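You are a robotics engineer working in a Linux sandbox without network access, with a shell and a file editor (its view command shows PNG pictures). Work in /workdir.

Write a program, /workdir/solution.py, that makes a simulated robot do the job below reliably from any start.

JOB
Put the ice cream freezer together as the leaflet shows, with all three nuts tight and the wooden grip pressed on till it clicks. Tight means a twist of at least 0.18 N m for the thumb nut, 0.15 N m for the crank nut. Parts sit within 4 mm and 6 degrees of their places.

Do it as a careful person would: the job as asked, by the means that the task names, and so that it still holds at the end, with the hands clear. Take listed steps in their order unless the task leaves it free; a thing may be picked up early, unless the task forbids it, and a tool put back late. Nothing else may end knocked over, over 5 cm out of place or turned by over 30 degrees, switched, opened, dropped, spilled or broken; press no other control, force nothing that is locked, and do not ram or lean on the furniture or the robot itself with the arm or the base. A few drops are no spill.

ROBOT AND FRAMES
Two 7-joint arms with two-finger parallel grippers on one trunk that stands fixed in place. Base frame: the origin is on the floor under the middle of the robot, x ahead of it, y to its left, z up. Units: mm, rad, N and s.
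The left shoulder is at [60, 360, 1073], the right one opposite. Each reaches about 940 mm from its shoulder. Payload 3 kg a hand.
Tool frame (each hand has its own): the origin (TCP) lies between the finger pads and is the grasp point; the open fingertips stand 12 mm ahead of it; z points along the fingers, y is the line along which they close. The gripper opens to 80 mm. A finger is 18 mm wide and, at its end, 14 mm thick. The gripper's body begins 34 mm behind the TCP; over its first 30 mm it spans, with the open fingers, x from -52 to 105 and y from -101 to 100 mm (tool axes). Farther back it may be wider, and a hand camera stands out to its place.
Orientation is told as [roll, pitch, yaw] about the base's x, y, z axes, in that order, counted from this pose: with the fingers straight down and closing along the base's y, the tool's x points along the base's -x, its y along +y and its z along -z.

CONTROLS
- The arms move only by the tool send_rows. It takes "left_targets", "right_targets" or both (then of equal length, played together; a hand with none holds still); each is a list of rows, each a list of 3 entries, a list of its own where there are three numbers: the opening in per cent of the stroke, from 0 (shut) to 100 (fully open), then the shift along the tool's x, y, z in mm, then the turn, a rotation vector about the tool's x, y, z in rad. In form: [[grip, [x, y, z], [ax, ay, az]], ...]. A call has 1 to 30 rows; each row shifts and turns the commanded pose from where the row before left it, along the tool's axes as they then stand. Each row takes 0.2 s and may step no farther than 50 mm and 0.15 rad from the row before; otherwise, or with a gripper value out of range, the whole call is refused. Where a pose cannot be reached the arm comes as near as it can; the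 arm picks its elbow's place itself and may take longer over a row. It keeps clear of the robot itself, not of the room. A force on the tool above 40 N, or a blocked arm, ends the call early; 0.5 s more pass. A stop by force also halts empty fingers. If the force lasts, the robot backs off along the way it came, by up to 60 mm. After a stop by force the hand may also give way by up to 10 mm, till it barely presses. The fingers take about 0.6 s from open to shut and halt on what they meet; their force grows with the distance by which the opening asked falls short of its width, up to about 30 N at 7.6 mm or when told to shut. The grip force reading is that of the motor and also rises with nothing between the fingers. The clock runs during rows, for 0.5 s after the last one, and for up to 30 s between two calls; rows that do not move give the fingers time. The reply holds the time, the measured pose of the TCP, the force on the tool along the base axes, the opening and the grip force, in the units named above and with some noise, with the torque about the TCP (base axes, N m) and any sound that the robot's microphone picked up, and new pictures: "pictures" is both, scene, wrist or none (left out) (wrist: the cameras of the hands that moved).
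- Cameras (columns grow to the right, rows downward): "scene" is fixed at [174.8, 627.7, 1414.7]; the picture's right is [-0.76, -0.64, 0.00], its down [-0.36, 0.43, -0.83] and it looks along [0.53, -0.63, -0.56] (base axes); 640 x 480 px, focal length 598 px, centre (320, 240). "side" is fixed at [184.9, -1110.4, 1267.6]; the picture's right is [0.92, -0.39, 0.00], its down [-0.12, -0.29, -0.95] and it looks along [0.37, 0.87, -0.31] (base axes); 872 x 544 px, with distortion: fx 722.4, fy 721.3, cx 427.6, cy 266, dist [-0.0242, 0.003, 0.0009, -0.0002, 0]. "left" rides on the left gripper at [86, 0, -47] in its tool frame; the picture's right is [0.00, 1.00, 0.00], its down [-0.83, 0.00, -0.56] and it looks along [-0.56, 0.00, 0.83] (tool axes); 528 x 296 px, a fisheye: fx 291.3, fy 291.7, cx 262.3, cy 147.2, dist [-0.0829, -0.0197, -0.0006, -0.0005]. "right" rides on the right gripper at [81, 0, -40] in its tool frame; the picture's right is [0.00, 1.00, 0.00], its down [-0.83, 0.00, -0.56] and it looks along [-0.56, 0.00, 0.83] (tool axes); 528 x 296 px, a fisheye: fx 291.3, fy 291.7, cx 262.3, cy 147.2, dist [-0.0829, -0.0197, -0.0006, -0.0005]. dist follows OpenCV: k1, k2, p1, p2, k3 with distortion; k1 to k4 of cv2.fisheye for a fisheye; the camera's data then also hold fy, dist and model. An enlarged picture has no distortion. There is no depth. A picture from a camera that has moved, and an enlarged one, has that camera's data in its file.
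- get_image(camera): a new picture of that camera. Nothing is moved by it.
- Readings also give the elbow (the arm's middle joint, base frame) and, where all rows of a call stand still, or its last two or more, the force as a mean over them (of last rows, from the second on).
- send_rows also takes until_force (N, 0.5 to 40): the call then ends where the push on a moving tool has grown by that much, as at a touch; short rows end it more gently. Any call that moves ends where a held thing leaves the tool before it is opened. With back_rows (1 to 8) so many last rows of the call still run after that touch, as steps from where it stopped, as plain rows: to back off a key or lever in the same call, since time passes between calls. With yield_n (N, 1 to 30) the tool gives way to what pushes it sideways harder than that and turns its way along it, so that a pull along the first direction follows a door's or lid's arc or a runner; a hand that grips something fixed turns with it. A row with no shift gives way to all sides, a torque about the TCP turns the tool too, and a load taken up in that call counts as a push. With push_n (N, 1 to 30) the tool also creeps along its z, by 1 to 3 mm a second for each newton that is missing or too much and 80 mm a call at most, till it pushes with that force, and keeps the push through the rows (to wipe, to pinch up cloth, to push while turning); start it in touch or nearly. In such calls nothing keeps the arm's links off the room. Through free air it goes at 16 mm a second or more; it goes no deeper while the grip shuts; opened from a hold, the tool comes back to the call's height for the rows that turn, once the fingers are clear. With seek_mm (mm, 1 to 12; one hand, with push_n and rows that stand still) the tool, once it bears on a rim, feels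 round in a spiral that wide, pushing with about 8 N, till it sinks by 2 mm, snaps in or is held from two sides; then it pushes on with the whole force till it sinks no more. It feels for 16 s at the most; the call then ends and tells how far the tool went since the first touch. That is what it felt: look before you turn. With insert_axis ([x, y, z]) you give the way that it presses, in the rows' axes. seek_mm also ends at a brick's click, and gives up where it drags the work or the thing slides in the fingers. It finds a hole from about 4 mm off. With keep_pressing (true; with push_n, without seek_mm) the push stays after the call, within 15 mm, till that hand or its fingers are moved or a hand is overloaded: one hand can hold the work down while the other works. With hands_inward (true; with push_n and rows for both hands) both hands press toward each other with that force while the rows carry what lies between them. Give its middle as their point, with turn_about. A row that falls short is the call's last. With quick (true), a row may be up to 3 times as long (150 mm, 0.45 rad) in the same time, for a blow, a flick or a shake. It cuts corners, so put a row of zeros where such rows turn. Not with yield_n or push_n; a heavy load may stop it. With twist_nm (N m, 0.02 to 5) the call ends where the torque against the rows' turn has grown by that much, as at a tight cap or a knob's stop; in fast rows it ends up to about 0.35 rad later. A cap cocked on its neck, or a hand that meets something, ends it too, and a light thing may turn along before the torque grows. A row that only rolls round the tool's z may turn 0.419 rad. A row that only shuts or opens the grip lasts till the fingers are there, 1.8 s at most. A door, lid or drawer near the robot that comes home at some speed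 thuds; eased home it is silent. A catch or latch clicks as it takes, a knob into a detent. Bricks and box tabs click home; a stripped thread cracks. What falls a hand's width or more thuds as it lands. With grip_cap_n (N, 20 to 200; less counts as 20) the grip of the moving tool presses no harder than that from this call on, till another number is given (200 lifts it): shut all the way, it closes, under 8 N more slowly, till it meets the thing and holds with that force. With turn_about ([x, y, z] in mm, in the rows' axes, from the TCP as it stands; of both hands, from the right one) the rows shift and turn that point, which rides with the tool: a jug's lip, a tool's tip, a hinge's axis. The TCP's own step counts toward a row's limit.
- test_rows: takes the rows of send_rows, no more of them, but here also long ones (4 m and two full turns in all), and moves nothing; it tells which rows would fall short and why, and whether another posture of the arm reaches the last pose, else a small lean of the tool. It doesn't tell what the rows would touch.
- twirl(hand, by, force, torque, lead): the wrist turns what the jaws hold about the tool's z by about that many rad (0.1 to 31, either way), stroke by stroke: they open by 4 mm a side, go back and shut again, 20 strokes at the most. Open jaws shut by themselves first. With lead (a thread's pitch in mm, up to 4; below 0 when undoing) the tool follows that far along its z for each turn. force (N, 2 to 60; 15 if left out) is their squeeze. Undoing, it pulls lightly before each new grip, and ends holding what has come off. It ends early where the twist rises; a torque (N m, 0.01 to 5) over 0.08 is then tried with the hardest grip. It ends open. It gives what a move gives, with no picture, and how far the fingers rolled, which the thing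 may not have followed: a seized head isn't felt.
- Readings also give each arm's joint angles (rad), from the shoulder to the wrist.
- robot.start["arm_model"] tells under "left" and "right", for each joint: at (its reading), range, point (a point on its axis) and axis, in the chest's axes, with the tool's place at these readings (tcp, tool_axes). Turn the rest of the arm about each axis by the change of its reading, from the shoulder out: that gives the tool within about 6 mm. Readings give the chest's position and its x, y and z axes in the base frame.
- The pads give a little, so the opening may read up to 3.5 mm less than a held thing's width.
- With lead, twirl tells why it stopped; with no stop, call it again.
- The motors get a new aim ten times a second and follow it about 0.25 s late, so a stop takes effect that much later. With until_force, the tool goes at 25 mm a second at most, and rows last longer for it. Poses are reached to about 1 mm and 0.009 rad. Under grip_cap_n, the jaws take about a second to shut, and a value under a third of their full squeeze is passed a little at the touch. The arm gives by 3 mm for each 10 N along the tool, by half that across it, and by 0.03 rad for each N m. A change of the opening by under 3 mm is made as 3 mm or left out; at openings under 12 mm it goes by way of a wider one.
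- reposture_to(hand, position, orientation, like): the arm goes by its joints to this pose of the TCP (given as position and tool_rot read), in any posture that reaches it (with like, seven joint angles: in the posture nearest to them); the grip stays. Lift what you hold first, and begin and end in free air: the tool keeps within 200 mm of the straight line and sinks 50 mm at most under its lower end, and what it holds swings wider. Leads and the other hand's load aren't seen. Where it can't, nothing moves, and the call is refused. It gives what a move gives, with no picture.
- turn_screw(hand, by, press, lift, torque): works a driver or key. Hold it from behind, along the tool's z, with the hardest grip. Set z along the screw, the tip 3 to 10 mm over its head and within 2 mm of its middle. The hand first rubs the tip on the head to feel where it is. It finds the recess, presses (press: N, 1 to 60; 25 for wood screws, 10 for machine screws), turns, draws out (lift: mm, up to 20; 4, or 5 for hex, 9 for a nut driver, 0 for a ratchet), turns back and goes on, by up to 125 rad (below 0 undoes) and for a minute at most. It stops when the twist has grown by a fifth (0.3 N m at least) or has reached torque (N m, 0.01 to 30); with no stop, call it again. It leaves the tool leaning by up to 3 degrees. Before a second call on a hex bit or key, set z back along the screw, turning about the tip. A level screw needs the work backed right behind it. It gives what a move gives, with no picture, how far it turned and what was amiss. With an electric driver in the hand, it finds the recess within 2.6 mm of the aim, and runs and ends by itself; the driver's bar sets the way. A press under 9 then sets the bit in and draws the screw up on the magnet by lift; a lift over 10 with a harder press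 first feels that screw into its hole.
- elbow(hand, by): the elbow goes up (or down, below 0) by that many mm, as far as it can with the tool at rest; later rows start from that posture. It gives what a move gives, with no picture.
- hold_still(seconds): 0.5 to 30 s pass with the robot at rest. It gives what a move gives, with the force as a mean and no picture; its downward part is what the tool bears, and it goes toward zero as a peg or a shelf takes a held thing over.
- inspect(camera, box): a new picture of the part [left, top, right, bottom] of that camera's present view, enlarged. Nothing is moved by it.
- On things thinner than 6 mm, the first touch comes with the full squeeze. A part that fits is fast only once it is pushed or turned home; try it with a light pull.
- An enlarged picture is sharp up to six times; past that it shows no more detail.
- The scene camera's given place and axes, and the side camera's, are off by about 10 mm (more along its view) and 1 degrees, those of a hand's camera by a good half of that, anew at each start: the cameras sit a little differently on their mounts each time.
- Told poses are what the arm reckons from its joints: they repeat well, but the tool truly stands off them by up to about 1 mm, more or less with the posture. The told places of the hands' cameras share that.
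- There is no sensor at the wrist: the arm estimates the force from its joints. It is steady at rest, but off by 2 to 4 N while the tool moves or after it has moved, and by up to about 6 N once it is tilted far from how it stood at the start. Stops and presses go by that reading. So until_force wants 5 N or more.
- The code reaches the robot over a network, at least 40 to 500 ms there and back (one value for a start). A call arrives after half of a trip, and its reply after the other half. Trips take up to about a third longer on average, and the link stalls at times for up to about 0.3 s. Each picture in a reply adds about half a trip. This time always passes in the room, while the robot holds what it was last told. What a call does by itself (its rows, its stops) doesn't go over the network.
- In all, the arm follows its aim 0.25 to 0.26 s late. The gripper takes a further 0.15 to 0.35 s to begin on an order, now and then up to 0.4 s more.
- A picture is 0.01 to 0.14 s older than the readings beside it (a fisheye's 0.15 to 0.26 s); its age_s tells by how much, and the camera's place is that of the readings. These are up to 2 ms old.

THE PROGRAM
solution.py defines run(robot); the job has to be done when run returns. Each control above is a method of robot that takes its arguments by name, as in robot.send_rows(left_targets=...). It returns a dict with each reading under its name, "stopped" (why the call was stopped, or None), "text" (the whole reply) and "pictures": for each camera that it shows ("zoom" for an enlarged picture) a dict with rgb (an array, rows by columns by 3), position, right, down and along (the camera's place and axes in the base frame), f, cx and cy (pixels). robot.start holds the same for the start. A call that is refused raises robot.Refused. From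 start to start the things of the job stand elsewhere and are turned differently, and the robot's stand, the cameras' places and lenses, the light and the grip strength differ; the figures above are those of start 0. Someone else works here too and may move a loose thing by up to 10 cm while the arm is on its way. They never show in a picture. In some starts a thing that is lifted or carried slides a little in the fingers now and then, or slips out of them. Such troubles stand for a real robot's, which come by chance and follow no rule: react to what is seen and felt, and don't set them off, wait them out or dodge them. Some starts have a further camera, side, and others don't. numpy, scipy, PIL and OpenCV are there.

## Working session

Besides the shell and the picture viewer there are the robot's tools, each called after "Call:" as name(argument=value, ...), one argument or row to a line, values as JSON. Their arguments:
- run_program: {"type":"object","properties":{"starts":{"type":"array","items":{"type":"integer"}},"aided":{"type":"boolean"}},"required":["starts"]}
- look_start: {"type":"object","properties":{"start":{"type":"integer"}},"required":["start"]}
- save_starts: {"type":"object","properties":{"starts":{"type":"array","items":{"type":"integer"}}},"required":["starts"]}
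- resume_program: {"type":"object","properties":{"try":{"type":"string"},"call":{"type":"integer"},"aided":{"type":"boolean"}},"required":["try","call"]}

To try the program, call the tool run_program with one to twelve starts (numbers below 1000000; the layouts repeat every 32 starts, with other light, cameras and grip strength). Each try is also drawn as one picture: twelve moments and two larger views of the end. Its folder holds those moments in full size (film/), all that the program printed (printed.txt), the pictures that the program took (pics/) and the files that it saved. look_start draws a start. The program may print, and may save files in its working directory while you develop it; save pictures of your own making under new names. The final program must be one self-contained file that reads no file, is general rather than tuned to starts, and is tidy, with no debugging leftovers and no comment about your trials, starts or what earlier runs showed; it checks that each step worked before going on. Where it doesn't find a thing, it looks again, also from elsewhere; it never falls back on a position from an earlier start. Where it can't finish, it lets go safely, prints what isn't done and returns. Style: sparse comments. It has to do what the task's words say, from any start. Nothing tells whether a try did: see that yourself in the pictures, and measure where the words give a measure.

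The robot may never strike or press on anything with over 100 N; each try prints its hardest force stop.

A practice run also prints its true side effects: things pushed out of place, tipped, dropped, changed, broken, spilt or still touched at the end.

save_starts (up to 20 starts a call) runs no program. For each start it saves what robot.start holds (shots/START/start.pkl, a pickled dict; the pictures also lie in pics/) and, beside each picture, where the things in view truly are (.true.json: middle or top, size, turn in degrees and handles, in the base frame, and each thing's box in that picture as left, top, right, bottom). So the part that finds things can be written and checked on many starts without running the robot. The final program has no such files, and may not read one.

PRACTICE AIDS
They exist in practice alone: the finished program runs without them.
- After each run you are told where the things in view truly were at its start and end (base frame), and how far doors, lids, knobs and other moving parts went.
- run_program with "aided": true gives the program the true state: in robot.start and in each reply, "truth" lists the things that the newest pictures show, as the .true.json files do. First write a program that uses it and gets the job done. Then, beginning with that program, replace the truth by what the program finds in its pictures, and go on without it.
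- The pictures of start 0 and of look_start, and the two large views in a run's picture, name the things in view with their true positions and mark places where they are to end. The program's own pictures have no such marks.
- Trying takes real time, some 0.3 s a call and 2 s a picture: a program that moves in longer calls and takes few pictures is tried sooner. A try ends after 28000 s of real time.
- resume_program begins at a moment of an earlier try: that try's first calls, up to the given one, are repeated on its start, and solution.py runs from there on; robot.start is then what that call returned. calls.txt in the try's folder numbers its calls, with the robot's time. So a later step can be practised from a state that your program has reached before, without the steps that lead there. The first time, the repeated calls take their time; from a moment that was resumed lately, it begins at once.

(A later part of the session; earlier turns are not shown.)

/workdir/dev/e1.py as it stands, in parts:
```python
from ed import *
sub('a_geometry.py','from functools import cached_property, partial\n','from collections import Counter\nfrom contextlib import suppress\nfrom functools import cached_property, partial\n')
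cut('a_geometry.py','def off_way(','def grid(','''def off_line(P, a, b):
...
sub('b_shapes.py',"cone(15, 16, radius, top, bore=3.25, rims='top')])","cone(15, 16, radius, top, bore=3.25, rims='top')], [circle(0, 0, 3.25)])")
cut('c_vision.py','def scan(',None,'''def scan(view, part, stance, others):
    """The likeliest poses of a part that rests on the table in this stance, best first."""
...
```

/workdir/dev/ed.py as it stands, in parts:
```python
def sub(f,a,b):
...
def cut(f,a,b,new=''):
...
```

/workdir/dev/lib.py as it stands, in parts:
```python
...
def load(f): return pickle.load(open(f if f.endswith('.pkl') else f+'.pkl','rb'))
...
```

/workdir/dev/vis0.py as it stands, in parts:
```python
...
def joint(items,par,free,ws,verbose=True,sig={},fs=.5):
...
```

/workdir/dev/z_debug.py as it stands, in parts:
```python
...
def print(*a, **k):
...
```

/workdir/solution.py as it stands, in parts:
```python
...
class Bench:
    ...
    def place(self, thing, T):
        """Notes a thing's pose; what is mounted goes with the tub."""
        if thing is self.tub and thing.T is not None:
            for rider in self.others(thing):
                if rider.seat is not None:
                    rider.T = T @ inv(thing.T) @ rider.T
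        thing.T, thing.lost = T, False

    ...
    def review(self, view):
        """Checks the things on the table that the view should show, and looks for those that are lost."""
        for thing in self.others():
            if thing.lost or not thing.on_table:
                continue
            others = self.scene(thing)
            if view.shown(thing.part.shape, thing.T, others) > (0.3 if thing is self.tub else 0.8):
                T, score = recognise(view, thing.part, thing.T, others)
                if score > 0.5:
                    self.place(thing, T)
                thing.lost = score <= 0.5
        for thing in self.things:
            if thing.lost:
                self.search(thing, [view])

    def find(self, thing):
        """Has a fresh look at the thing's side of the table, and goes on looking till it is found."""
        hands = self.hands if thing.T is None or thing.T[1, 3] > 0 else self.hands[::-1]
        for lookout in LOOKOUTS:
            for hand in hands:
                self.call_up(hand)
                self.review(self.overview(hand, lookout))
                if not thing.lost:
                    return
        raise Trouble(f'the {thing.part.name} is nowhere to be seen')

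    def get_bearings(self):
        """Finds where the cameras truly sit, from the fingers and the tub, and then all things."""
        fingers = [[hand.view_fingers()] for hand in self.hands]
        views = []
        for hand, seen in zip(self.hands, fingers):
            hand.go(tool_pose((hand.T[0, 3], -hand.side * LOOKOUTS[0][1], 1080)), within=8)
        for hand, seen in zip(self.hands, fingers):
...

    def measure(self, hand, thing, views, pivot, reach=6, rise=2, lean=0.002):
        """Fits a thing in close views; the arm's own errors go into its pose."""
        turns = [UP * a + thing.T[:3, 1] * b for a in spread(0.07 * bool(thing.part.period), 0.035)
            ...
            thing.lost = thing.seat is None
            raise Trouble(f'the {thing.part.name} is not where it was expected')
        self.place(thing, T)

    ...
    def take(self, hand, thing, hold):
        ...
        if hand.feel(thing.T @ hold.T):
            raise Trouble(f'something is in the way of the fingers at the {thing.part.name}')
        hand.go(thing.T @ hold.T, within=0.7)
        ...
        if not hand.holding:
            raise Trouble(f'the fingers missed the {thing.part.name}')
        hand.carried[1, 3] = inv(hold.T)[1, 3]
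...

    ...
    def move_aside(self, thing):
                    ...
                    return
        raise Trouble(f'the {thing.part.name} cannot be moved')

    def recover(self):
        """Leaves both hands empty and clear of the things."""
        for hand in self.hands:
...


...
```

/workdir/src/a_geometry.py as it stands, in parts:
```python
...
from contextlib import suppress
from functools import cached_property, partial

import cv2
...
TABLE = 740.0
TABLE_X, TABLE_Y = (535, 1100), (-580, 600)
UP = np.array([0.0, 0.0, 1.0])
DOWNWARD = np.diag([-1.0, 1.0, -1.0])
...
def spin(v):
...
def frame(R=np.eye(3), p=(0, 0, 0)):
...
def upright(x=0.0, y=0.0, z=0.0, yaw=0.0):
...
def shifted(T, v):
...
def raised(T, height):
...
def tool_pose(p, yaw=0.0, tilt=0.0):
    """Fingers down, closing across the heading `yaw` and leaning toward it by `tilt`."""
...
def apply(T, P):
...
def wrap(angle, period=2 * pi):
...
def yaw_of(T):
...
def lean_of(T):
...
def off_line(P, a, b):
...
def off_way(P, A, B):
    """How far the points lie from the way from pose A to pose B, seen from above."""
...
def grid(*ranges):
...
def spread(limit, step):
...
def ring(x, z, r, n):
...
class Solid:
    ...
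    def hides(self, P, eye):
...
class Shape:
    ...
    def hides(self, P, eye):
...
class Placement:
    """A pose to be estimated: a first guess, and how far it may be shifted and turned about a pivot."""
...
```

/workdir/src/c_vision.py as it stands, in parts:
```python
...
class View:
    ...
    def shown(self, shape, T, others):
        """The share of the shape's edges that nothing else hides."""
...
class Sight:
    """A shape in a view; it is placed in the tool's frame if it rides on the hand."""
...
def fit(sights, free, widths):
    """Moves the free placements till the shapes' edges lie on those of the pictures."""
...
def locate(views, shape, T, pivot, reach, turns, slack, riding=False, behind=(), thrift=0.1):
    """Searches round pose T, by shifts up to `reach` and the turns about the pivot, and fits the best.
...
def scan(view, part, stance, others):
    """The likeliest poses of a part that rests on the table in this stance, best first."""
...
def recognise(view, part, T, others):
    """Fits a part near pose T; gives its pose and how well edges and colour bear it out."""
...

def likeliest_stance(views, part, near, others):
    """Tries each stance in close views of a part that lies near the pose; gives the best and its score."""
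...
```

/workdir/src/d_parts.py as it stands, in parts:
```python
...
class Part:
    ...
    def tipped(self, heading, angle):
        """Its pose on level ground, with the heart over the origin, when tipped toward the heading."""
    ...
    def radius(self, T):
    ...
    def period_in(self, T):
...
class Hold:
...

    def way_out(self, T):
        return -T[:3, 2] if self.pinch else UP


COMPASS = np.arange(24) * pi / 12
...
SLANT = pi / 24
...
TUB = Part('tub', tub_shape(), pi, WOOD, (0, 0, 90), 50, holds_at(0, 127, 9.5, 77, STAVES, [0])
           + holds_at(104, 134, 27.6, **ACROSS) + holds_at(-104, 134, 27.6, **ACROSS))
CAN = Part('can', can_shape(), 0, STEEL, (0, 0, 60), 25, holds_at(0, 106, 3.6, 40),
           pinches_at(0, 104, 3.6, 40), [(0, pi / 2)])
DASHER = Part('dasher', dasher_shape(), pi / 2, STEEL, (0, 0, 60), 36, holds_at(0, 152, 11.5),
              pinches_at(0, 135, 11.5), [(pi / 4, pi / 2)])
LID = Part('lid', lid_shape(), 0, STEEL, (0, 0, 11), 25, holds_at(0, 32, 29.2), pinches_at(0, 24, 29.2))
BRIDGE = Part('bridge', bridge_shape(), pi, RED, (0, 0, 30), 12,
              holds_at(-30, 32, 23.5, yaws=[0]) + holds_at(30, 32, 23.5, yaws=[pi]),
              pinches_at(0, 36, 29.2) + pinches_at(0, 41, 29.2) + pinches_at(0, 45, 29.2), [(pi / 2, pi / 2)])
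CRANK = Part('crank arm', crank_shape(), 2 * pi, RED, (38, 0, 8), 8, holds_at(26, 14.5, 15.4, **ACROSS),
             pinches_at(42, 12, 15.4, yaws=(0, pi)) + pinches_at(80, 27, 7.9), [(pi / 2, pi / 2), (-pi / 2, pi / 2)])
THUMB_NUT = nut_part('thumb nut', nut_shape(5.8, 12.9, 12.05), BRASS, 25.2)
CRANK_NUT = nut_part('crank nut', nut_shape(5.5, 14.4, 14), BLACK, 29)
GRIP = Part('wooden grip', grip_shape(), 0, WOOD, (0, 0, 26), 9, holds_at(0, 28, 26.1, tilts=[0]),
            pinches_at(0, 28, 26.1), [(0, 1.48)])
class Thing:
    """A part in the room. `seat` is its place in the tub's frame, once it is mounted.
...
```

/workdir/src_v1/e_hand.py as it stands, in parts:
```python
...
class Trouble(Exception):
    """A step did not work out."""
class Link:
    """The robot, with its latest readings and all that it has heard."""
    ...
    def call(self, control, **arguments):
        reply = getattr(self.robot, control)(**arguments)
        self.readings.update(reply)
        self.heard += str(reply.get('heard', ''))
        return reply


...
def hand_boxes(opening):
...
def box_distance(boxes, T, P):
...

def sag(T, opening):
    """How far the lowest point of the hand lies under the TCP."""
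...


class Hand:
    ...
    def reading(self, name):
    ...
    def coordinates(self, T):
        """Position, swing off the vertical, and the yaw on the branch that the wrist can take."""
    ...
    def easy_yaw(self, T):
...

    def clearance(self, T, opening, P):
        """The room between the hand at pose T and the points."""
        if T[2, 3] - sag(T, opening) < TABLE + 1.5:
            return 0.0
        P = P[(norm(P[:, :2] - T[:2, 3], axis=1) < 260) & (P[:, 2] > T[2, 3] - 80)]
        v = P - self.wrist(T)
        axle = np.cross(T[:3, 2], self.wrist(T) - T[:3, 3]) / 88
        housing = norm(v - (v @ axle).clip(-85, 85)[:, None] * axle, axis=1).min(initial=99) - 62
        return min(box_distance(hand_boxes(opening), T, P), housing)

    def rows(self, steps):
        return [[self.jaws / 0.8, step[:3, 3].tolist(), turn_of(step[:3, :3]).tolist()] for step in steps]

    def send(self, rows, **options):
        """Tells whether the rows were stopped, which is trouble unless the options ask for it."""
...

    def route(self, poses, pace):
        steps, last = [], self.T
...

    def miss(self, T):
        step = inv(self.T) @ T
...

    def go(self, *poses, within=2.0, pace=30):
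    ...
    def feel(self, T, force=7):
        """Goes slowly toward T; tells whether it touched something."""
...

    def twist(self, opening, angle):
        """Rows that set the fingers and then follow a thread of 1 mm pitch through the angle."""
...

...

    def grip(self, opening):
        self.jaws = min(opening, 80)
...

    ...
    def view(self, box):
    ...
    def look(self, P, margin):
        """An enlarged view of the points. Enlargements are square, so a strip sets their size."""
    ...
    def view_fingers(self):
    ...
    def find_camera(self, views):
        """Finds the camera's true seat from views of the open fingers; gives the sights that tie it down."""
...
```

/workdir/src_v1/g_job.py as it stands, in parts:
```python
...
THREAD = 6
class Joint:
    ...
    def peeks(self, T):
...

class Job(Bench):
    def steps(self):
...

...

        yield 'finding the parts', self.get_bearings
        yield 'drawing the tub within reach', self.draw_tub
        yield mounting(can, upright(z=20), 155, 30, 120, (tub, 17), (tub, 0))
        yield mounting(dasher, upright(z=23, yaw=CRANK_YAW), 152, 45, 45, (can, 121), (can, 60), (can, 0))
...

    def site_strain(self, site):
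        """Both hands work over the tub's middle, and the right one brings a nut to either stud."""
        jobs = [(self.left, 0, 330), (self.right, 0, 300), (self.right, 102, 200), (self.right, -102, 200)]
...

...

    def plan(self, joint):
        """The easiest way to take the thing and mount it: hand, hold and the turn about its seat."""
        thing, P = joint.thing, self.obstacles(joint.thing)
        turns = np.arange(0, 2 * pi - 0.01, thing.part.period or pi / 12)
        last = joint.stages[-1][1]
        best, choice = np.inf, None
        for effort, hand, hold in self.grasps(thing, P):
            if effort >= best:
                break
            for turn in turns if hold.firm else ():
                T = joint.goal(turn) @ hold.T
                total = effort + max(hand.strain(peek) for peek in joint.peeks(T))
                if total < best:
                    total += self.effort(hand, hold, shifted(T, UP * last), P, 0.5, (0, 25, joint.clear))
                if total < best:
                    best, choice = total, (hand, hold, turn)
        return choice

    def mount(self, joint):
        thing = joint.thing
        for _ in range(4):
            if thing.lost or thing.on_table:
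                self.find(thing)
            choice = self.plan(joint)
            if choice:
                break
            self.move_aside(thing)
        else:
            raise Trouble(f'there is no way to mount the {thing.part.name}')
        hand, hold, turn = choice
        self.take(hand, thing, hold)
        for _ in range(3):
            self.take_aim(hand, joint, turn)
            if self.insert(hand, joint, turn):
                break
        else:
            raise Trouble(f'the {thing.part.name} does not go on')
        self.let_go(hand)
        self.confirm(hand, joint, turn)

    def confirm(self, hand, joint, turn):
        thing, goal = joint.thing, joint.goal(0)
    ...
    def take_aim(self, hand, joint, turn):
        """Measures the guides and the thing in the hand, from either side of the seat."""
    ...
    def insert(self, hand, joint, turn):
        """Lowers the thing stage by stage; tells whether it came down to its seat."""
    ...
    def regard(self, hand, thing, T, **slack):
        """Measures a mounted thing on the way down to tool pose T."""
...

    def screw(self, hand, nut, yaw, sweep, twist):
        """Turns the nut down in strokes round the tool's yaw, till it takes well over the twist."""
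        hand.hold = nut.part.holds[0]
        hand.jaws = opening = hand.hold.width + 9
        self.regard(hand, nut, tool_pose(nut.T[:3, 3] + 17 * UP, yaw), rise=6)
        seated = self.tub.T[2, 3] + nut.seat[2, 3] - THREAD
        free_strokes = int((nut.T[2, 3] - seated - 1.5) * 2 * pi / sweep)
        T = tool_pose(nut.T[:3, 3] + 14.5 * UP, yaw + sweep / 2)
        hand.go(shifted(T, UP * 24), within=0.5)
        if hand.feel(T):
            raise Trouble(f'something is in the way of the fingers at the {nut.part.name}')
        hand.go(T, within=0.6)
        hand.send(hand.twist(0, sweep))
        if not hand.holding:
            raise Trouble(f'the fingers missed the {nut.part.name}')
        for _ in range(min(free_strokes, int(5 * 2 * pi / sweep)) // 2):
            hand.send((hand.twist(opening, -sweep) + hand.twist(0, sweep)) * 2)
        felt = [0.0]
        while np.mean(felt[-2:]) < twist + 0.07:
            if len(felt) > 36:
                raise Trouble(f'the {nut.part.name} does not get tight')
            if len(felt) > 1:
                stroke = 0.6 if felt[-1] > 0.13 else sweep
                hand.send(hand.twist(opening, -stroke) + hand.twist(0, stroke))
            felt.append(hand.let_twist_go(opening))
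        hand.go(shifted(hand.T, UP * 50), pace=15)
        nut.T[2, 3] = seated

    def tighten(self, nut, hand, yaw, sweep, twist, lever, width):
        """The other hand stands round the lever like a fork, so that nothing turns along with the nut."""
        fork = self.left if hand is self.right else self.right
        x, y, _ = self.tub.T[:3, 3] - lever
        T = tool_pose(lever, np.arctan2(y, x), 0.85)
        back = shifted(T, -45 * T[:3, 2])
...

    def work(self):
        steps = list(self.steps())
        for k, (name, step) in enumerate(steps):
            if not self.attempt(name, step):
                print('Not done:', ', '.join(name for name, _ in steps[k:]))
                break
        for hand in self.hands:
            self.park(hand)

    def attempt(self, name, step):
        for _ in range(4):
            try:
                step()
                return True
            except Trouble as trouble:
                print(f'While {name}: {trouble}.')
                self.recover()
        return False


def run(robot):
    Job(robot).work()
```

```bash
cd /workdir/dev; cat > e2.py <<'EOF'
from ed import *
cut('c_vision.py','def likeliest_stance(',None,'''def best_stance(views, part, spot, others):
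    """Tries each stance in close views of a part near the spot; gives the best pose and how well it fits."""
    found = []
    for stance in part.stances:
        T = upright(*spot[:2], TABLE) @ stance
        height, turns = T[2, 3], spread(part.period_in(stance) / 2, 3 / part.radius(stance))[:, None] * UP
        for reach in (20, 4):
            T[2, 3] = height
            T, agreement = locate(views, part.shape, T, apply(T, part.heart), (reach, reach, 0), turns,
                                  (20, 20, 2, 0.001, 0.001, 1), behind=others, thrift=0)
            turns = np.zeros((1, 3))
        found.append((T, agreement - 0.1 * max(0, abs(T[2, 3] - height) - 1.5)))
    return max(found, key=lambda item: item[1])


''')
sub('d_parts.py','[(pi / 4, pi / 2)])','[(pi / 4, pi / 2), (0, pi / 2)])')
sub('e_hand.py','''        reply = getattr(self.robot, control)(**arguments)
''','''        try:
            reply = getattr(self.robot, control)(**arguments)
        except self.robot.Refused as refusal:
            raise Trouble(f'the robot refuses: {refusal}') from refusal
''')
cut('e_hand.py','    def clearance(','    def rows(','''    def clearance(self, T, opening, P):
        """The room between the points and the hand at pose T, with its wrist and forearm."""
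        wrist = self.wrist(T)
        axle = np.cross(T[:3, 2], wrist - T[:3, 3]) / 88
        if T[2, 3] - sag(T, opening) < TABLE + 1.5 or wrist[2] - 55 - 45 * abs(axle[2]) < TABLE:
            return 0.0
        P = P[(norm(P[:, :2] - T[:2, 3], axis=1) < 400) & (P[:, 2] > T[2, 3] - 110)]
        housing = off_line(P, wrist - 85 * axle, wrist + 85 * axle).min(initial=99) - 62
        forearm = off_line(P, wrist, self.shoulder + 200 * UP).min(initial=99) - 55
        return min(box_distance(hand_boxes(opening), T, P), housing, forearm)

''')
cut('e_hand.py','    def route(','    def miss(','''    def between(self, start, goal, pace):
        """Poses on the way, which begins and ends gently."""
        a = self.coordinates(start)
        way = self.coordinates(goal) - a
        n = 1 + int(max(norm(way[:3]) / pace, (norm(way[3:6]) + abs(way[6])) / 0.09))
        t = np.arange(1, n + 1)[:, None] / n
        return [frame(spin(c[3:6]) @ spin(UP * c[6]) @ DOWNWARD, c[:3]) for c in a + way * t * t * (3 - 2 * t)]

    def route(self, goals, pace):
        poses = [self.T]
        for goal in goals:
            poses += self.between(poses[-1], goal, pace)
        return self.rows([inv(a) @ b for a, b in zip(poses, poses[1:])])

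''')
cut('e_hand.py','    def twist(','    def grip(','''    def twist(self, opening, angle, pace=0.4):
        """Rows that set the fingers and then follow a thread of 1 mm pitch through the angle."""
        self.jaws, n = opening, 1 + int(abs(angle) / pace)
        return self.rows([np.eye(4)] + [upright(z=angle / (2 * pi * n), yaw=angle / n)] * n)

    def bears(self, twist):
        """Whether what lies between the fingers withstands the twist."""
        reply = self.link.call('twirl', hand=self.name, by=0.8, force=60, torque=twist, lead=0.1)
        return 'torque asked' in (reply['stopped'] or '')

''')
EOF
python3 e2.py
cat > ../src/f_bench.py <<'EOF'
# ---------------------------------------------------------------- keeping track of the things

SURE = 0.62
LOOKOUTS = (680, 230), (610, 390), (640, 70)


class Bench:
    """What is known of the things on the table, and the ways to look at them."""

    def __init__(self, robot):
        self.link = Link(robot)
        self.left, self.right = self.hands = [Hand(self.link, name) for name in ('left', 'right')]
        self.things = [Thing(part) for part in
                       (TUB, BRIDGE, LID, CAN, CRANK, THUMB_NUT, THUMB_NUT, DASHER, GRIP, CRANK_NUT)]
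        self.tub, self.bridge, self.lid, self.can, self.crank, *self.thumb_nuts = self.things[:7]
        self.dasher, self.grip, self.crank_nut = self.things[7:]
        self.tub.seat = np.eye(4)
        self.site, self.phantoms, self.failures = None, [], Counter()

    def others(self, thing=None):
        held = [hand.load for hand in self.hands]
        return [t for t in self.things if t is not thing and t.T is not None and t not in held]

    def loose(self, thing=None):
        return [t for t in self.others(thing) if t.seat is None]

    def scene(self, thing=None):
        return [(t.part.shape, t.T) for t in self.others(thing) if not (t if t.seat is None else self.tub).lost]

    def obstacles(self, thing=None):
        return skins(self.others(thing))

    def place(self, thing, T):
        """Notes a thing's pose; what is mounted goes with the tub."""
        if thing is self.tub and thing.T is not None:
            for rider in self.others(thing):
                if rider.seat is not None:
                    rider.T = T @ inv(thing.T) @ rider.T
        thing.T, thing.lost = T, False

    def passes(self, hand, start, goal):
        """Whether the hand and its load keep well clear on the way. Low down, the ends may be tight."""
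        P = self.obstacles()
        tree = cKDTree(P)
        for T in hand.between(start, goal, 10):
            room = hand.clearance(T, hand.hold.width if hand.load else hand.jaws, P)
            if hand.load:
                skin = apply(T @ hand.carried, hand.load.part.shape.skin)
                room = min(room, tree.query(skin, distance_upper_bound=30)[0].min(), 3 * (skin[:, 2].min() - TABLE))
            ends = [norm((T - end)[:3, 3]) for end in (start, goal) if end[2, 3] < TABLE + 50]
            if room < min([24] + [1 + distance / 5 for distance in ends]):
                return False
        return True

    def travel(self, hand, T, within=2.0):
        """Goes up, across and down to T: with a load as low as is safe, else above all loose things."""
        start = hand.T
        height = max(start[2, 3] + 12, T[2, 3]) if hand.load else TABLE + 215
        while height < TABLE + 380 and not self.passes(hand, raised(start, height), raised(T, height)):
            height += 15
        hand.go(raised(start, height), raised(T, height), T, within=within)

    def park(self, hand):
        T = tool_pose((540, -460 * hand.side, 1080))
        if hand.miss(T) > 10:
            self.travel(hand, T, within=8)

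    def call_up(self, hand):
        self.park(self.left if hand is self.right else self.right)

    def overview(self, hand, lookout=LOOKOUTS[0]):
        hand.jaws = 80
        self.travel(hand, tool_pose((lookout[0], -lookout[1] * hand.side, 1080), tilt=-0.35), within=8)
        return hand.view([72, 0, 452, 296])

    def search(self, thing, views, stances):
        part, others = thing.part, self.scene(thing)
        taken = [t.heart for t in self.others(thing) if not t.lost and t.seat is None] + self.phantoms
        found = [recognise(view, part, T, others) for view in views for stance in stances
                 for T in scan(view, part, stance, others)[:6]]
        found = [(T, score) for T, score in found
                 if all(norm((apply(T, part.heart) - spot)[:2]) > 18 for spot in taken)]
        T, score = max(found, key=lambda item: item[1], default=(None, 0))
        if score > SURE:
            self.place(thing, T @ upright(yaw=pi) if thing is self.tub and yaw_of(T) > 0 else T)

    def review(self, view):
        """Checks the things on the table that the view should show, and looks for those that are lost."""
        for thing in self.others():
            if thing.lost or not thing.on_table:
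                continue
            others = self.scene(thing)
            if view.shown(thing.part.shape, thing.T, others) > (0.3 if thing is self.tub else 0.8):
                T, score = recognise(view, thing.part, thing.T, others)
                if score > 0.5:
                    self.place(thing, T)
                thing.lost = score <= 0.5
        for thing in self.things:
            if thing.lost:
                self.search(thing, [view], thing.part.stances)
                thing.doubtful = len(thing.part.stances) > 1

    def study(self, thing):
        """Tells from two sides, close by, how a thing rests."""
        others, P = self.scene(thing), self.obstacles()

        def cost(hand, T):
            eye, heart = (T @ hand.mount.T)[:3, 3], thing.heart + ring(0, 0, 12, 8)
            hidden = np.any([shape.hides(apply(inv(G), heart), apply(inv(G), eye)) for shape, G in others], axis=0)
            return hand.strain(T) + 30 * hidden.mean() + T[2, 3] / 40 + 99 * (hand.clearance(T, 80, P) < 24)

        poses = [tool_pose((*thing.heart[:2], z), yaw, tilt) for z in (thing.top + 90, TABLE + 270)
                 for yaw in COMPASS[::2] for tilt in (0, 0.3)]
        options = sorted(((hand, T) for hand in self.hands for T in poses), key=lambda option: cost(*option))
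        hand, first = options[0]
        second = next(T for other, T in options if other is hand and abs(wrap(yaw_of(T @ inv(first)))) > 1.2)
        self.call_up(hand)
        hand.jaws, views = 80, []
        for T in (first, second):
            self.travel(hand, T, within=15)
            views.append(hand.look(thing.skin, 25))
        T, agreement = best_stance(views, thing.part, thing.heart, others)
        if agreement > 0.55:
            thing.T, thing.doubtful = T, False
        else:
            thing.lost = True
            self.phantoms.append(thing.heart)

    def find(self, thing):
        """Has a fresh look at the thing's side of the table, and goes on looking till it is found."""
        hands = self.hands if thing.T is None or thing.T[1, 3] > 0 else self.hands[::-1]
        self.phantoms = []
        for lookout in LOOKOUTS:
            for hand in hands:
                self.call_up(hand)
                self.review(self.overview(hand, lookout))
                if thing.doubtful and not thing.lost:
                    self.study(thing)
                if not thing.lost:
                    return
        raise Trouble(f'the {thing.part.name} is nowhere to be seen')

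    def get_bearings(self):
        """Finds where the cameras truly sit, from the fingers and the tub, and then all things."""
        fingers = [[hand.view_fingers()] for hand in self.hands]
        views = []
        for hand in self.hands:
            hand.go(tool_pose((hand.T[0, 3], -hand.side * LOOKOUTS[0][1], 1080)), within=8)
        for hand, seen in zip(self.hands, fingers):
            views.append(self.overview(hand))
            seen[:] = hand.find_camera(seen + [hand.view_fingers()])
        self.search(self.tub, views, TUB.stances)
        if self.tub.lost:
            self.find(self.tub)
        for hand, seen in zip(self.hands, fingers):
            self.call_up(hand)
            x, y = np.clip(self.tub.T[:2, 3], (680, -60), (810, 60))
            tub, sights = Placement(self.tub.T, (9, 9, 0.5, 0.001, 0.001, 0.05)), []
            for T in (tool_pose((x - 70, y - 30 * hand.side, 1030)),
                      frame(spin([0, -0.4, 0]), (x - 110, y - 10 * hand.side, 1030)) @ tool_pose(0, 2.6 * hand.side)):
                hand.go(T)
                sights.append(Sight(hand.look(self.tub.skin, 10), TUB.shape, tub, trust=0.05))
            fit(seen + sights, [hand.mount, tub], (8, 6, 4, 3, 2.5))
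            self.place(self.tub, tub.T)
        for thing in self.things:
            if thing.lost:
                self.search(thing, views, thing.part.stances[:1])

    def measure(self, hand, thing, views, pivot, reach=6, rise=2, lean=0.002):
        """Fits a thing in close views; the arm's own errors go into its pose."""
        turn = 0.06 * bool(thing.part.period_in(thing.T))
        turns = [UP * a + thing.T[:3, 1] * b for a in spread(turn, 0.03) for b in spread(0.12 * (lean > 0.05), 0.06)]
        T, agreement = locate(views, thing.part.shape, thing.T, pivot, (reach, reach, rise), turns,
                              (reach, reach, rise, lean, lean, turn), behind=self.scene(thing))
        if agreement < 0.5:
            thing.lost = thing.seat is None
            raise Trouble(f'the {thing.part.name} is not where it was expected')
        self.place(thing, T)


# ---------------------------------------------------------------- taking and moving things

SPOTS = np.arange(500, 1000, 5), np.arange(-650, 650, 5)


class Handler(Bench):
    """Takes things, stands them up and clears the way, so that the tub stands at a site in easy reach."""

    def effort(self, hand, hold, T, P, least=5, rises=(0, 30, 70, 120)):
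        """How awkward it is to get to tool pose T and away among the points; infinite where it can't be done."""
        strain, room = max(hand.strain(T), hand.strain(shifted(T, hold.way_out(T) * rises[-1]))), np.inf
        for way in {tuple(rise * way) for rise in rises for way in (UP, hold.way_out(T))}:
            if strain < np.inf and room >= least:
                room = min(room, hand.clearance(shifted(T, way), hold.opening, P))
        return strain + 2 * max(0, 22 - room) + 15 * self.failures[hand, hold] if room >= least else np.inf

    def grasps(self, part, T, holds, P, least=5):
        """The ways to take a part that stands at T, as (effort, hand, hold)."""
        for hold in holds:
            tool = T @ hold.T
            tilt = pi - lean_of(tool)
            if tilt < 1.2 and abs(tool[2, 1]) < 0.2 and hold.spares(part.shape):
                for hand in self.hands:
                    effort = self.effort(hand, hold, tool, P, least) + 50 * tilt
                    if effort < np.inf:
                        yield effort, hand, hold

    def best_grasps(self, thing, holds, least=5):
        grasps = self.grasps(thing.part, thing.T, holds, self.obstacles(thing), least)
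        return sorted(grasps, key=lambda option: option[0])

    def take(self, hand, thing, hold):
        def pose(distance):
            T = thing.T @ hold.T
            return shifted(T, hold.way_out(T) * distance)

        self.call_up(hand)
        hand.jaws, views = hold.opening, []
        hover = 24 + ((thing.skin - pose(0)[:3, 3]) @ hold.way_out(pose(0))).max()
        self.failures[hand, hold] += 1
        for distance, reach in ((hover + 60, 10), (hover, 4)):
            hand.go(pose(distance)) if views else self.travel(hand, pose(distance))
            views.append(hand.look(thing.skin, 12))
            self.measure(hand, thing, views, thing.heart, reach)
        hand.go(pose(hover - 8), within=0.6)
        if hand.feel(pose(0)):
            raise Trouble(f'something is in the way of the fingers at the {thing.part.name}')
        hand.go(pose(0), within=0.7)
        hand.grip(0)
        hand.hold, hand.carried = hold, inv(hand.T) @ thing.T
        if not hand.holding:
            raise Trouble(f'the fingers missed the {thing.part.name}')
        self.failures[hand, hold] -= 1
        hand.carried = shifted(hand.carried, [0, -(hand.carried @ hold.T)[1, 3], 0])
        hand.load = thing

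    def let_go(self, hand, T):
        """Opens the fingers and draws them clear of the thing, which then stands at T."""
        thing, hand.load = hand.load, None
        self.place(thing, T)
        hand.grip(hand.hold.opening)
        way = hand.hold.way_out(hand.T)
        hand.go(shifted(hand.T, way * (30 + ((thing.skin - hand.T[:3, 3]) @ way).max())), pace=15, within=4)

    def set_down(self, hand, place):
        T = place @ inv(hand.carried)
        if apply(hand.T @ hand.carried, hand.load.part.shape.skin)[:, 2].min() > TABLE + 15:
            hand.go(raised(hand.T, TABLE + 320), within=8)
        self.travel(hand, shifted(T, UP * 12))
        hand.feel(shifted(T, UP * -6), 6)
        self.let_go(hand, place)

    def in_way(self, skin, place):
        """Whether the tub would come too near to the points on its way to the place."""
        limit = 128 if skin[:, 2].max() > TABLE + 120 else min(98, off_way(skin, self.tub.T, self.tub.T).min() - 1)
        return off_way(skin, self.tub.T, place).min() < limit

    def handy(self, thing, T, P, least):
        """Whether the thing could be taken from T for mounting, among the points and beside the freezer."""
        freezer = [TUB.shape.skin]
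        if thing not in (self.can, self.dasher, self.bridge):
            freezer += [BRIDGE.shape.skin + 135 * UP, DASHER.shape.skin + 23 * UP]
        P = np.vstack([P, apply(self.site, np.vstack(freezer))])
        return any(self.grasps(thing.part, T, thing.part.holds, P, least))

    def free_places(self, thing, hand, stance):
        """Poses in this stance with room round them, off the tub's way and the table's edge, the nearest first."""
        spots, skin = grid(*SPOTS), apply(stance, thing.part.shape.skin)
        room = np.minimum(off_way(spots, self.tub.T, self.site) - 150, spots[:, 0] - TABLE_X[0] - 35)
        for other in self.others(thing):
            margin = 50 if max(skin[:, 2].max(), other.top - TABLE) > 60 else 22
            room = np.minimum(room, cKDTree(other.skin[:, :2]).query(spots)[0] - margin)
        places = grid(np.arange(580, 861, 15), np.arange(-495, 496, 15), spread(pi / 2, pi / 6))
        places = places[norm(places[:, :2] - hand.shoulder[:2], axis=1) < 740]
        P = (places @ [1, 1j, 0])[:, None] + np.exp(1j * places[:, 2:]) * (skin[::1 + len(skin) // 60] @ [1, 1j, 0])
        cells = [np.searchsorted(axis[:-1], values) for axis, values in zip(SPOTS, (P.real, P.imag))]
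        room = room.reshape(len(SPOTS[0]), -1)[tuple(cells)].min(1)
        cost = norm(places[:, :2] - thing.heart[:2], axis=1) + 20 * abs(places[:, 2]) - 5 * room.clip(0, 25)
        return (upright(x, y, TABLE, turn) @ stance for x, y, turn in places[room > 0][np.argsort(cost[room > 0])])

    def free_place(self, thing, hand, hold, stance):
        """The nearest free place that the hold can bring the thing to, and that is handy if it stands there."""
        if hand.clearance(upright(*self.site[:2, 3], TABLE) @ stance @ hold.T, hold.opening, np.zeros((0, 3))) == 0:
            return None
        turn = hand.coordinates(thing.T @ hold.T)[6] - hand.coordinates(stance @ hold.T)[6]
        stance, P = upright(yaw=turn) @ stance, self.obstacles(thing)
        for T in islice(self.free_places(thing, hand, stance), 0, 1200, 3):
            standing = upright(*T[:2, 3], TABLE, yaw_of(T))
            if self.effort(hand, hold, T @ hold.T, P, 10) < 30 and (
                    lean_of(T) > 0.5 or self.handy(thing, standing, P, 14)):
                return T
        return None

    def relocate(self, thing):
        """Carries the thing to a free place, turning it toward upright; tells whether there was a way."""
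        part, angle = thing.part, lean_of(thing.T)
        grasps = self.best_grasps(thing, part.pinches if thing.fallen else part.holds + part.pinches, 3)
        goals = [pi / 2 * (angle > 2.5) + k * SLANT for k in range(3)] if thing.fallen else [0]
        for goal in goals:
            for _, hand, hold in grasps if thing.fallen else grasps[:24:3]:
                x, y, _ = np.cross(hold.T[:3, 1], UP)
                heading = np.arctan2(y, x) + pi * (hold.T[:3, 2] @ [x, y, 0] < 0)
                place = self.free_place(thing, hand, hold, part.tipped(heading, goal))
                if place is not None:
                    self.take(hand, thing, hold)
                    self.set_down(hand, place)
                    thing.lost = angle > 0.5
                    return True
        return False

    def drag_tub(self, places):
        """Drags the tub to the first of the places that it can be brought to; tells whether there was one."""
        tub, P = self.tub, skins(self.loose())
        grasps = self.best_grasps(tub, TUB.holds)
        for place in places:
            options = [(effort + self.effort(hand, hold, place @ hold.T, P) + 40 * (hold.width > 20), hand, hold)
                       for effort, hand, hold in grasps
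                       if all(hand.clearance(T, hold.width, P) > 5
                              for T in hand.between(tub.T @ hold.T, place @ hold.T, 25))]
            effort, hand, hold = min(options, key=lambda option: option[0], default=(np.inf, None, None))
            if effort < np.inf:
                self.take(hand, tub, hold)
                hand.go(upright(*place[:2, 3], tub.T[2, 3], yaw_of(place)) @ inv(hand.carried), pace=8, within=3)
                self.let_go(hand, place)
                return True
        return False

    def make_room(self, thing):
        """Moves the neighbour that hems the thing in the most and can be moved."""
        tree = cKDTree(thing.skin[:, :2])
        gaps = {t: tree.query(t.skin[:, :2])[0].min() - (t.top - TABLE) / 2 for t in [self.tub, *self.loose(thing)]}
        for neighbour in sorted(gaps, key=gaps.get)[:3]:
            if neighbour is self.tub:
                places = [shifted(self.tub.T, way) for way in grid(spread(120, 30), spread(120, 30), [0])]
                places = [T for T in places if 640 < T[0, 3] < 810 and norm((T - self.tub.T)[:3, 3]) > 50
                          and not any(self.in_way(t.skin, T) for t in self.loose())]
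                if self.drag_tub(sorted(places, key=lambda T: -tree.query(T[:2, 3])[0])[:12]):
                    return
            elif not neighbour.lost and self.relocate(neighbour):
                return
        raise Trouble(f'there is no room to take the {thing.part.name}')

    def move_aside(self, thing):
        for _ in range(4):
            if thing.lost or thing.on_table:
                self.find(thing)
            if self.relocate(thing):
                return
            self.make_room(thing)
        raise Trouble(f'the {thing.part.name} cannot be moved')

    def choose_site(self):
        """Both hands work over the tub's middle, and the right one brings a nut to either stud."""
        jobs = (self.left, 0, 330), (self.right, 0, 300), (self.right, 102, 200), (self.right, -102, 200)
        tub, hearts = self.tub.T, np.array([t.heart for t in self.loose()]).reshape(-1, 3)

        def cost(site):
            strain = sum(hand.strain(tool_pose(apply(site, (x, 0, z)), hand.easy_yaw(site))) for hand, x, z in jobs)
            crowding = (190 - off_way(hearts, tub, site)).clip(0).sum()
            return strain + 0.1 * norm((site - tub)[:3, 3]) + 20 * abs(yaw_of(inv(site) @ tub)) + 0.3 * crowding

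        return min((upright(x, y, TABLE, yaw_of(tub) + turn)
                    for x, y, turn in grid(np.arange(660, 761, 10), spread(50, 10), spread(0.3, 0.15))), key=cost)

    def bring_tub(self):
        """Clears the tub's way and draws it to its site, unless it stands there."""
        self.site = self.choose_site() if self.site is None else self.site
        if norm((self.site - self.tub.T)[:2, 3]) < 20 and abs(yaw_of(inv(self.site) @ self.tub.T)) < 0.3:
            return
        for thing in sorted(self.loose(), key=lambda t: -t.top):
            if self.in_way(thing.skin, self.site):
                self.move_aside(thing)
            elif not self.handy(thing, thing.T, np.zeros((0, 3)), 10):
                self.find(thing)
                self.relocate(thing)
        self.find(self.tub)
        if any(self.in_way(t.skin, self.site) for t in self.loose()):
            raise Trouble("something has come into the tub's way")
        if not self.drag_tub([self.site]):
            self.move_aside(min(self.loose(), key=lambda t: off_way(t.skin, self.tub.T, self.site).min() - t.top))
            raise Trouble('there was no room to take hold of the tub')

    def recover(self):
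        """Leaves both hands empty and clear of the things."""
        for hand in self.hands:
            thing = hand.load
            if thing and thing is not self.tub and hand.holding:
                try:
                    place = thing.T if thing.on_table else self.free_place(thing, hand, hand.hold, np.eye(4))
                    self.set_down(hand, thing.T if place is None else place)
                except Trouble:
                    if hand.load and hand.holding:
                        hand.feel(shifted(hand.T, UP * (TABLE - hand.T[2, 3])))
            if thing:
                thing.lost, hand.load = True, None
            hand.grip(max(hand.jaws, hand.reading('opening') + 12))
            hand.go(raised(hand.T, 1020), within=30)


EOF
cat > e3.py <<'EOF'
from ed import *
sub('a_geometry.py','from functools import cached_property, partial\n','from functools import cached_property, lru_cache, partial\nfrom itertools import islice\n')
sub('d_parts.py','''    def way_out(self, T):
        return -T[:3, 2] if self.pinch else UP
''','''    def way_out(self, T):
        return -T[:3, 2] if self.pinch else UP
''')
sub('f_bench.py','hold.spares(part.shape)','spares(hold, part.shape)')
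sub('e_hand.py','def sag(','''@lru_cache(maxsize=None)
def spares(hold, shape):
    """Whether the open hand comes into the hold without touching the shape."""
    poses = [shifted(hold.T, hold.way_out(hold.T) * distance) for distance in (0, 15, 30)]
    return min(box_distance(hand_boxes(hold.opening), T, shape.skin) for T in poses) > 1.5


def sag(''')
s=open('/workdir/src/d_parts.py').read()
s=s.rstrip('\n')+'''


def skins(things):
    return np.vstack([np.zeros((0, 3))] + [thing.skin for thing in things])


'''
open('/workdir/src/d_parts.py','w').write(s)
sub('g_job.py','class Job(Bench):','class Job(Handler):')
sub('g_job.py',"        yield 'drawing the tub within reach', self.draw_tub\n","        yield 'drawing the tub within reach', self.bring_tub\n")
cut('g_job.py','    def site_strain(','    def confirm(','''    def plan(self, joint):
        """The easiest way to take the thing and mount it: hand, hold and the turn about its seat."""
        thing, P = joint.thing, self.obstacles(joint.thing)
        turns = np.arange(0, 2 * pi - 0.01, thing.part.period or pi / 12)
        last = joint.stages[-1][1]
        best, choice = np.inf, None
        for effort, hand, hold in [] if thing.fallen else self.best_grasps(thing, thing.part.holds):
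            if effort >= best:
                break
            for turn in turns:
                T = joint.goal(turn) @ hold.T
                total = effort + max(hand.strain(peek) for peek in joint.peeks(T))
                if total < best:
                    total += self.effort(hand, hold, shifted(T, UP * last), P, 0.5, (0, 25, joint.clear))
                if total < best:
                    best, choice = total, (hand, hold, turn)
        return choice

    def prepare(self, joint):
        """Finds the thing, and moves it where that is needed, till there is a plan."""
        thing = joint.thing
        for _ in range(5):
            self.bring_tub()
            if thing.lost or thing.on_table:
                try:
                    self.find(thing)
                except Trouble:
                    if thing.T is None:
                        raise
                    thing.T, thing.lost = joint.goal(0), False
            choice = self.plan(joint)
            if choice:
                return choice
            self.move_aside(thing)
        raise Trouble(f'there is no way to mount the {thing.part.name}')

    def mount(self, joint):
        hand, hold, turn = self.prepare(joint)
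        self.take(hand, joint.thing, hold)
        for _ in range(3):
            self.take_aim(hand, joint, turn)
            if self.insert(hand, joint, turn):
                break
        else:
            raise Trouble(f'the {joint.thing.part.name} does not go on')
        self.let_go(hand, hand.T @ hand.carried)
        self.confirm(hand, joint, turn)

''')
cut('g_job.py','    def screw(','    def tighten(','''    def screw(self, hand, nut, yaw, sweep, twist):
        """Turns the nut down in strokes round the tool's yaw, till it bears the twist and the fingers slip on it."""
        def strokes(turns, pace):
            for _ in range(round(turns * 2 * pi / sweep)):
                hand.send(hand.twist(opening, hand.coordinates(hand.T)[6] - hand.coordinates(T)[6])
                          + hand.twist(0, sweep, pace))
                if not hand.holding:
                    raise Trouble(f'the fingers missed the {nut.part.name}')

        hand.hold = nut.part.holds[0]
        hand.jaws = opening = hand.hold.width + 9
        self.regard(hand, nut, tool_pose(nut.T[:3, 3] + 17 * UP, yaw), rise=6)
        seated = self.tub.T[2, 3] + nut.seat[2, 3] - THREAD
        T = tool_pose(nut.T[:3, 3] + 14.5 * UP, yaw + sweep / 2)
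        hand.go(shifted(T, UP * 24), within=0.5)
        if hand.feel(T):
            raise Trouble(f'something is in the way of the fingers at the {nut.part.name}')
        hand.go(T, within=0.6)
        strokes(min(nut.T[2, 3] - seated, THREAD) - 0.7, 0.4)
        strokes(1, 0.2)
        for _ in range(5):
            strokes(1, 0.2)
            hand.send(hand.twist(opening, -sweep / 2 - 0.4))
            if hand.bears(twist + 0.01):
                break
        else:
            raise Trouble(f'the {nut.part.name} does not get tight')
        strokes(0.7, 0.2)
        hand.grip(opening)
        hand.go(shifted(hand.T, UP * 50), pace=15)
        nut.T[2, 3] = seated

''')
cut('g_job.py','    def work(','def run(','''    def work(self):
        steps = list(self.steps())
        for k, (name, step) in enumerate(steps):
            if not self.attempt(name, step):
                print('Not done:', ', '.join(name for name, _ in steps[k:]))
                with suppress(Trouble):
                    self.recover()
                break
        for hand in self.hands:
            with suppress(Trouble):
                self.park(hand)

    def attempt(self, name, step):
        for again in range(6):
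            try:
                if again:
                    self.recover()
                if again and self.site is not None:
                    self.find(self.tub)
                step()
                return True
            except Trouble as trouble:
                print(f'While {name}: {trouble}.')
        return False


''')
EOF
python3 e3.py; python3 build.py final
```

```text
1572 lines
```

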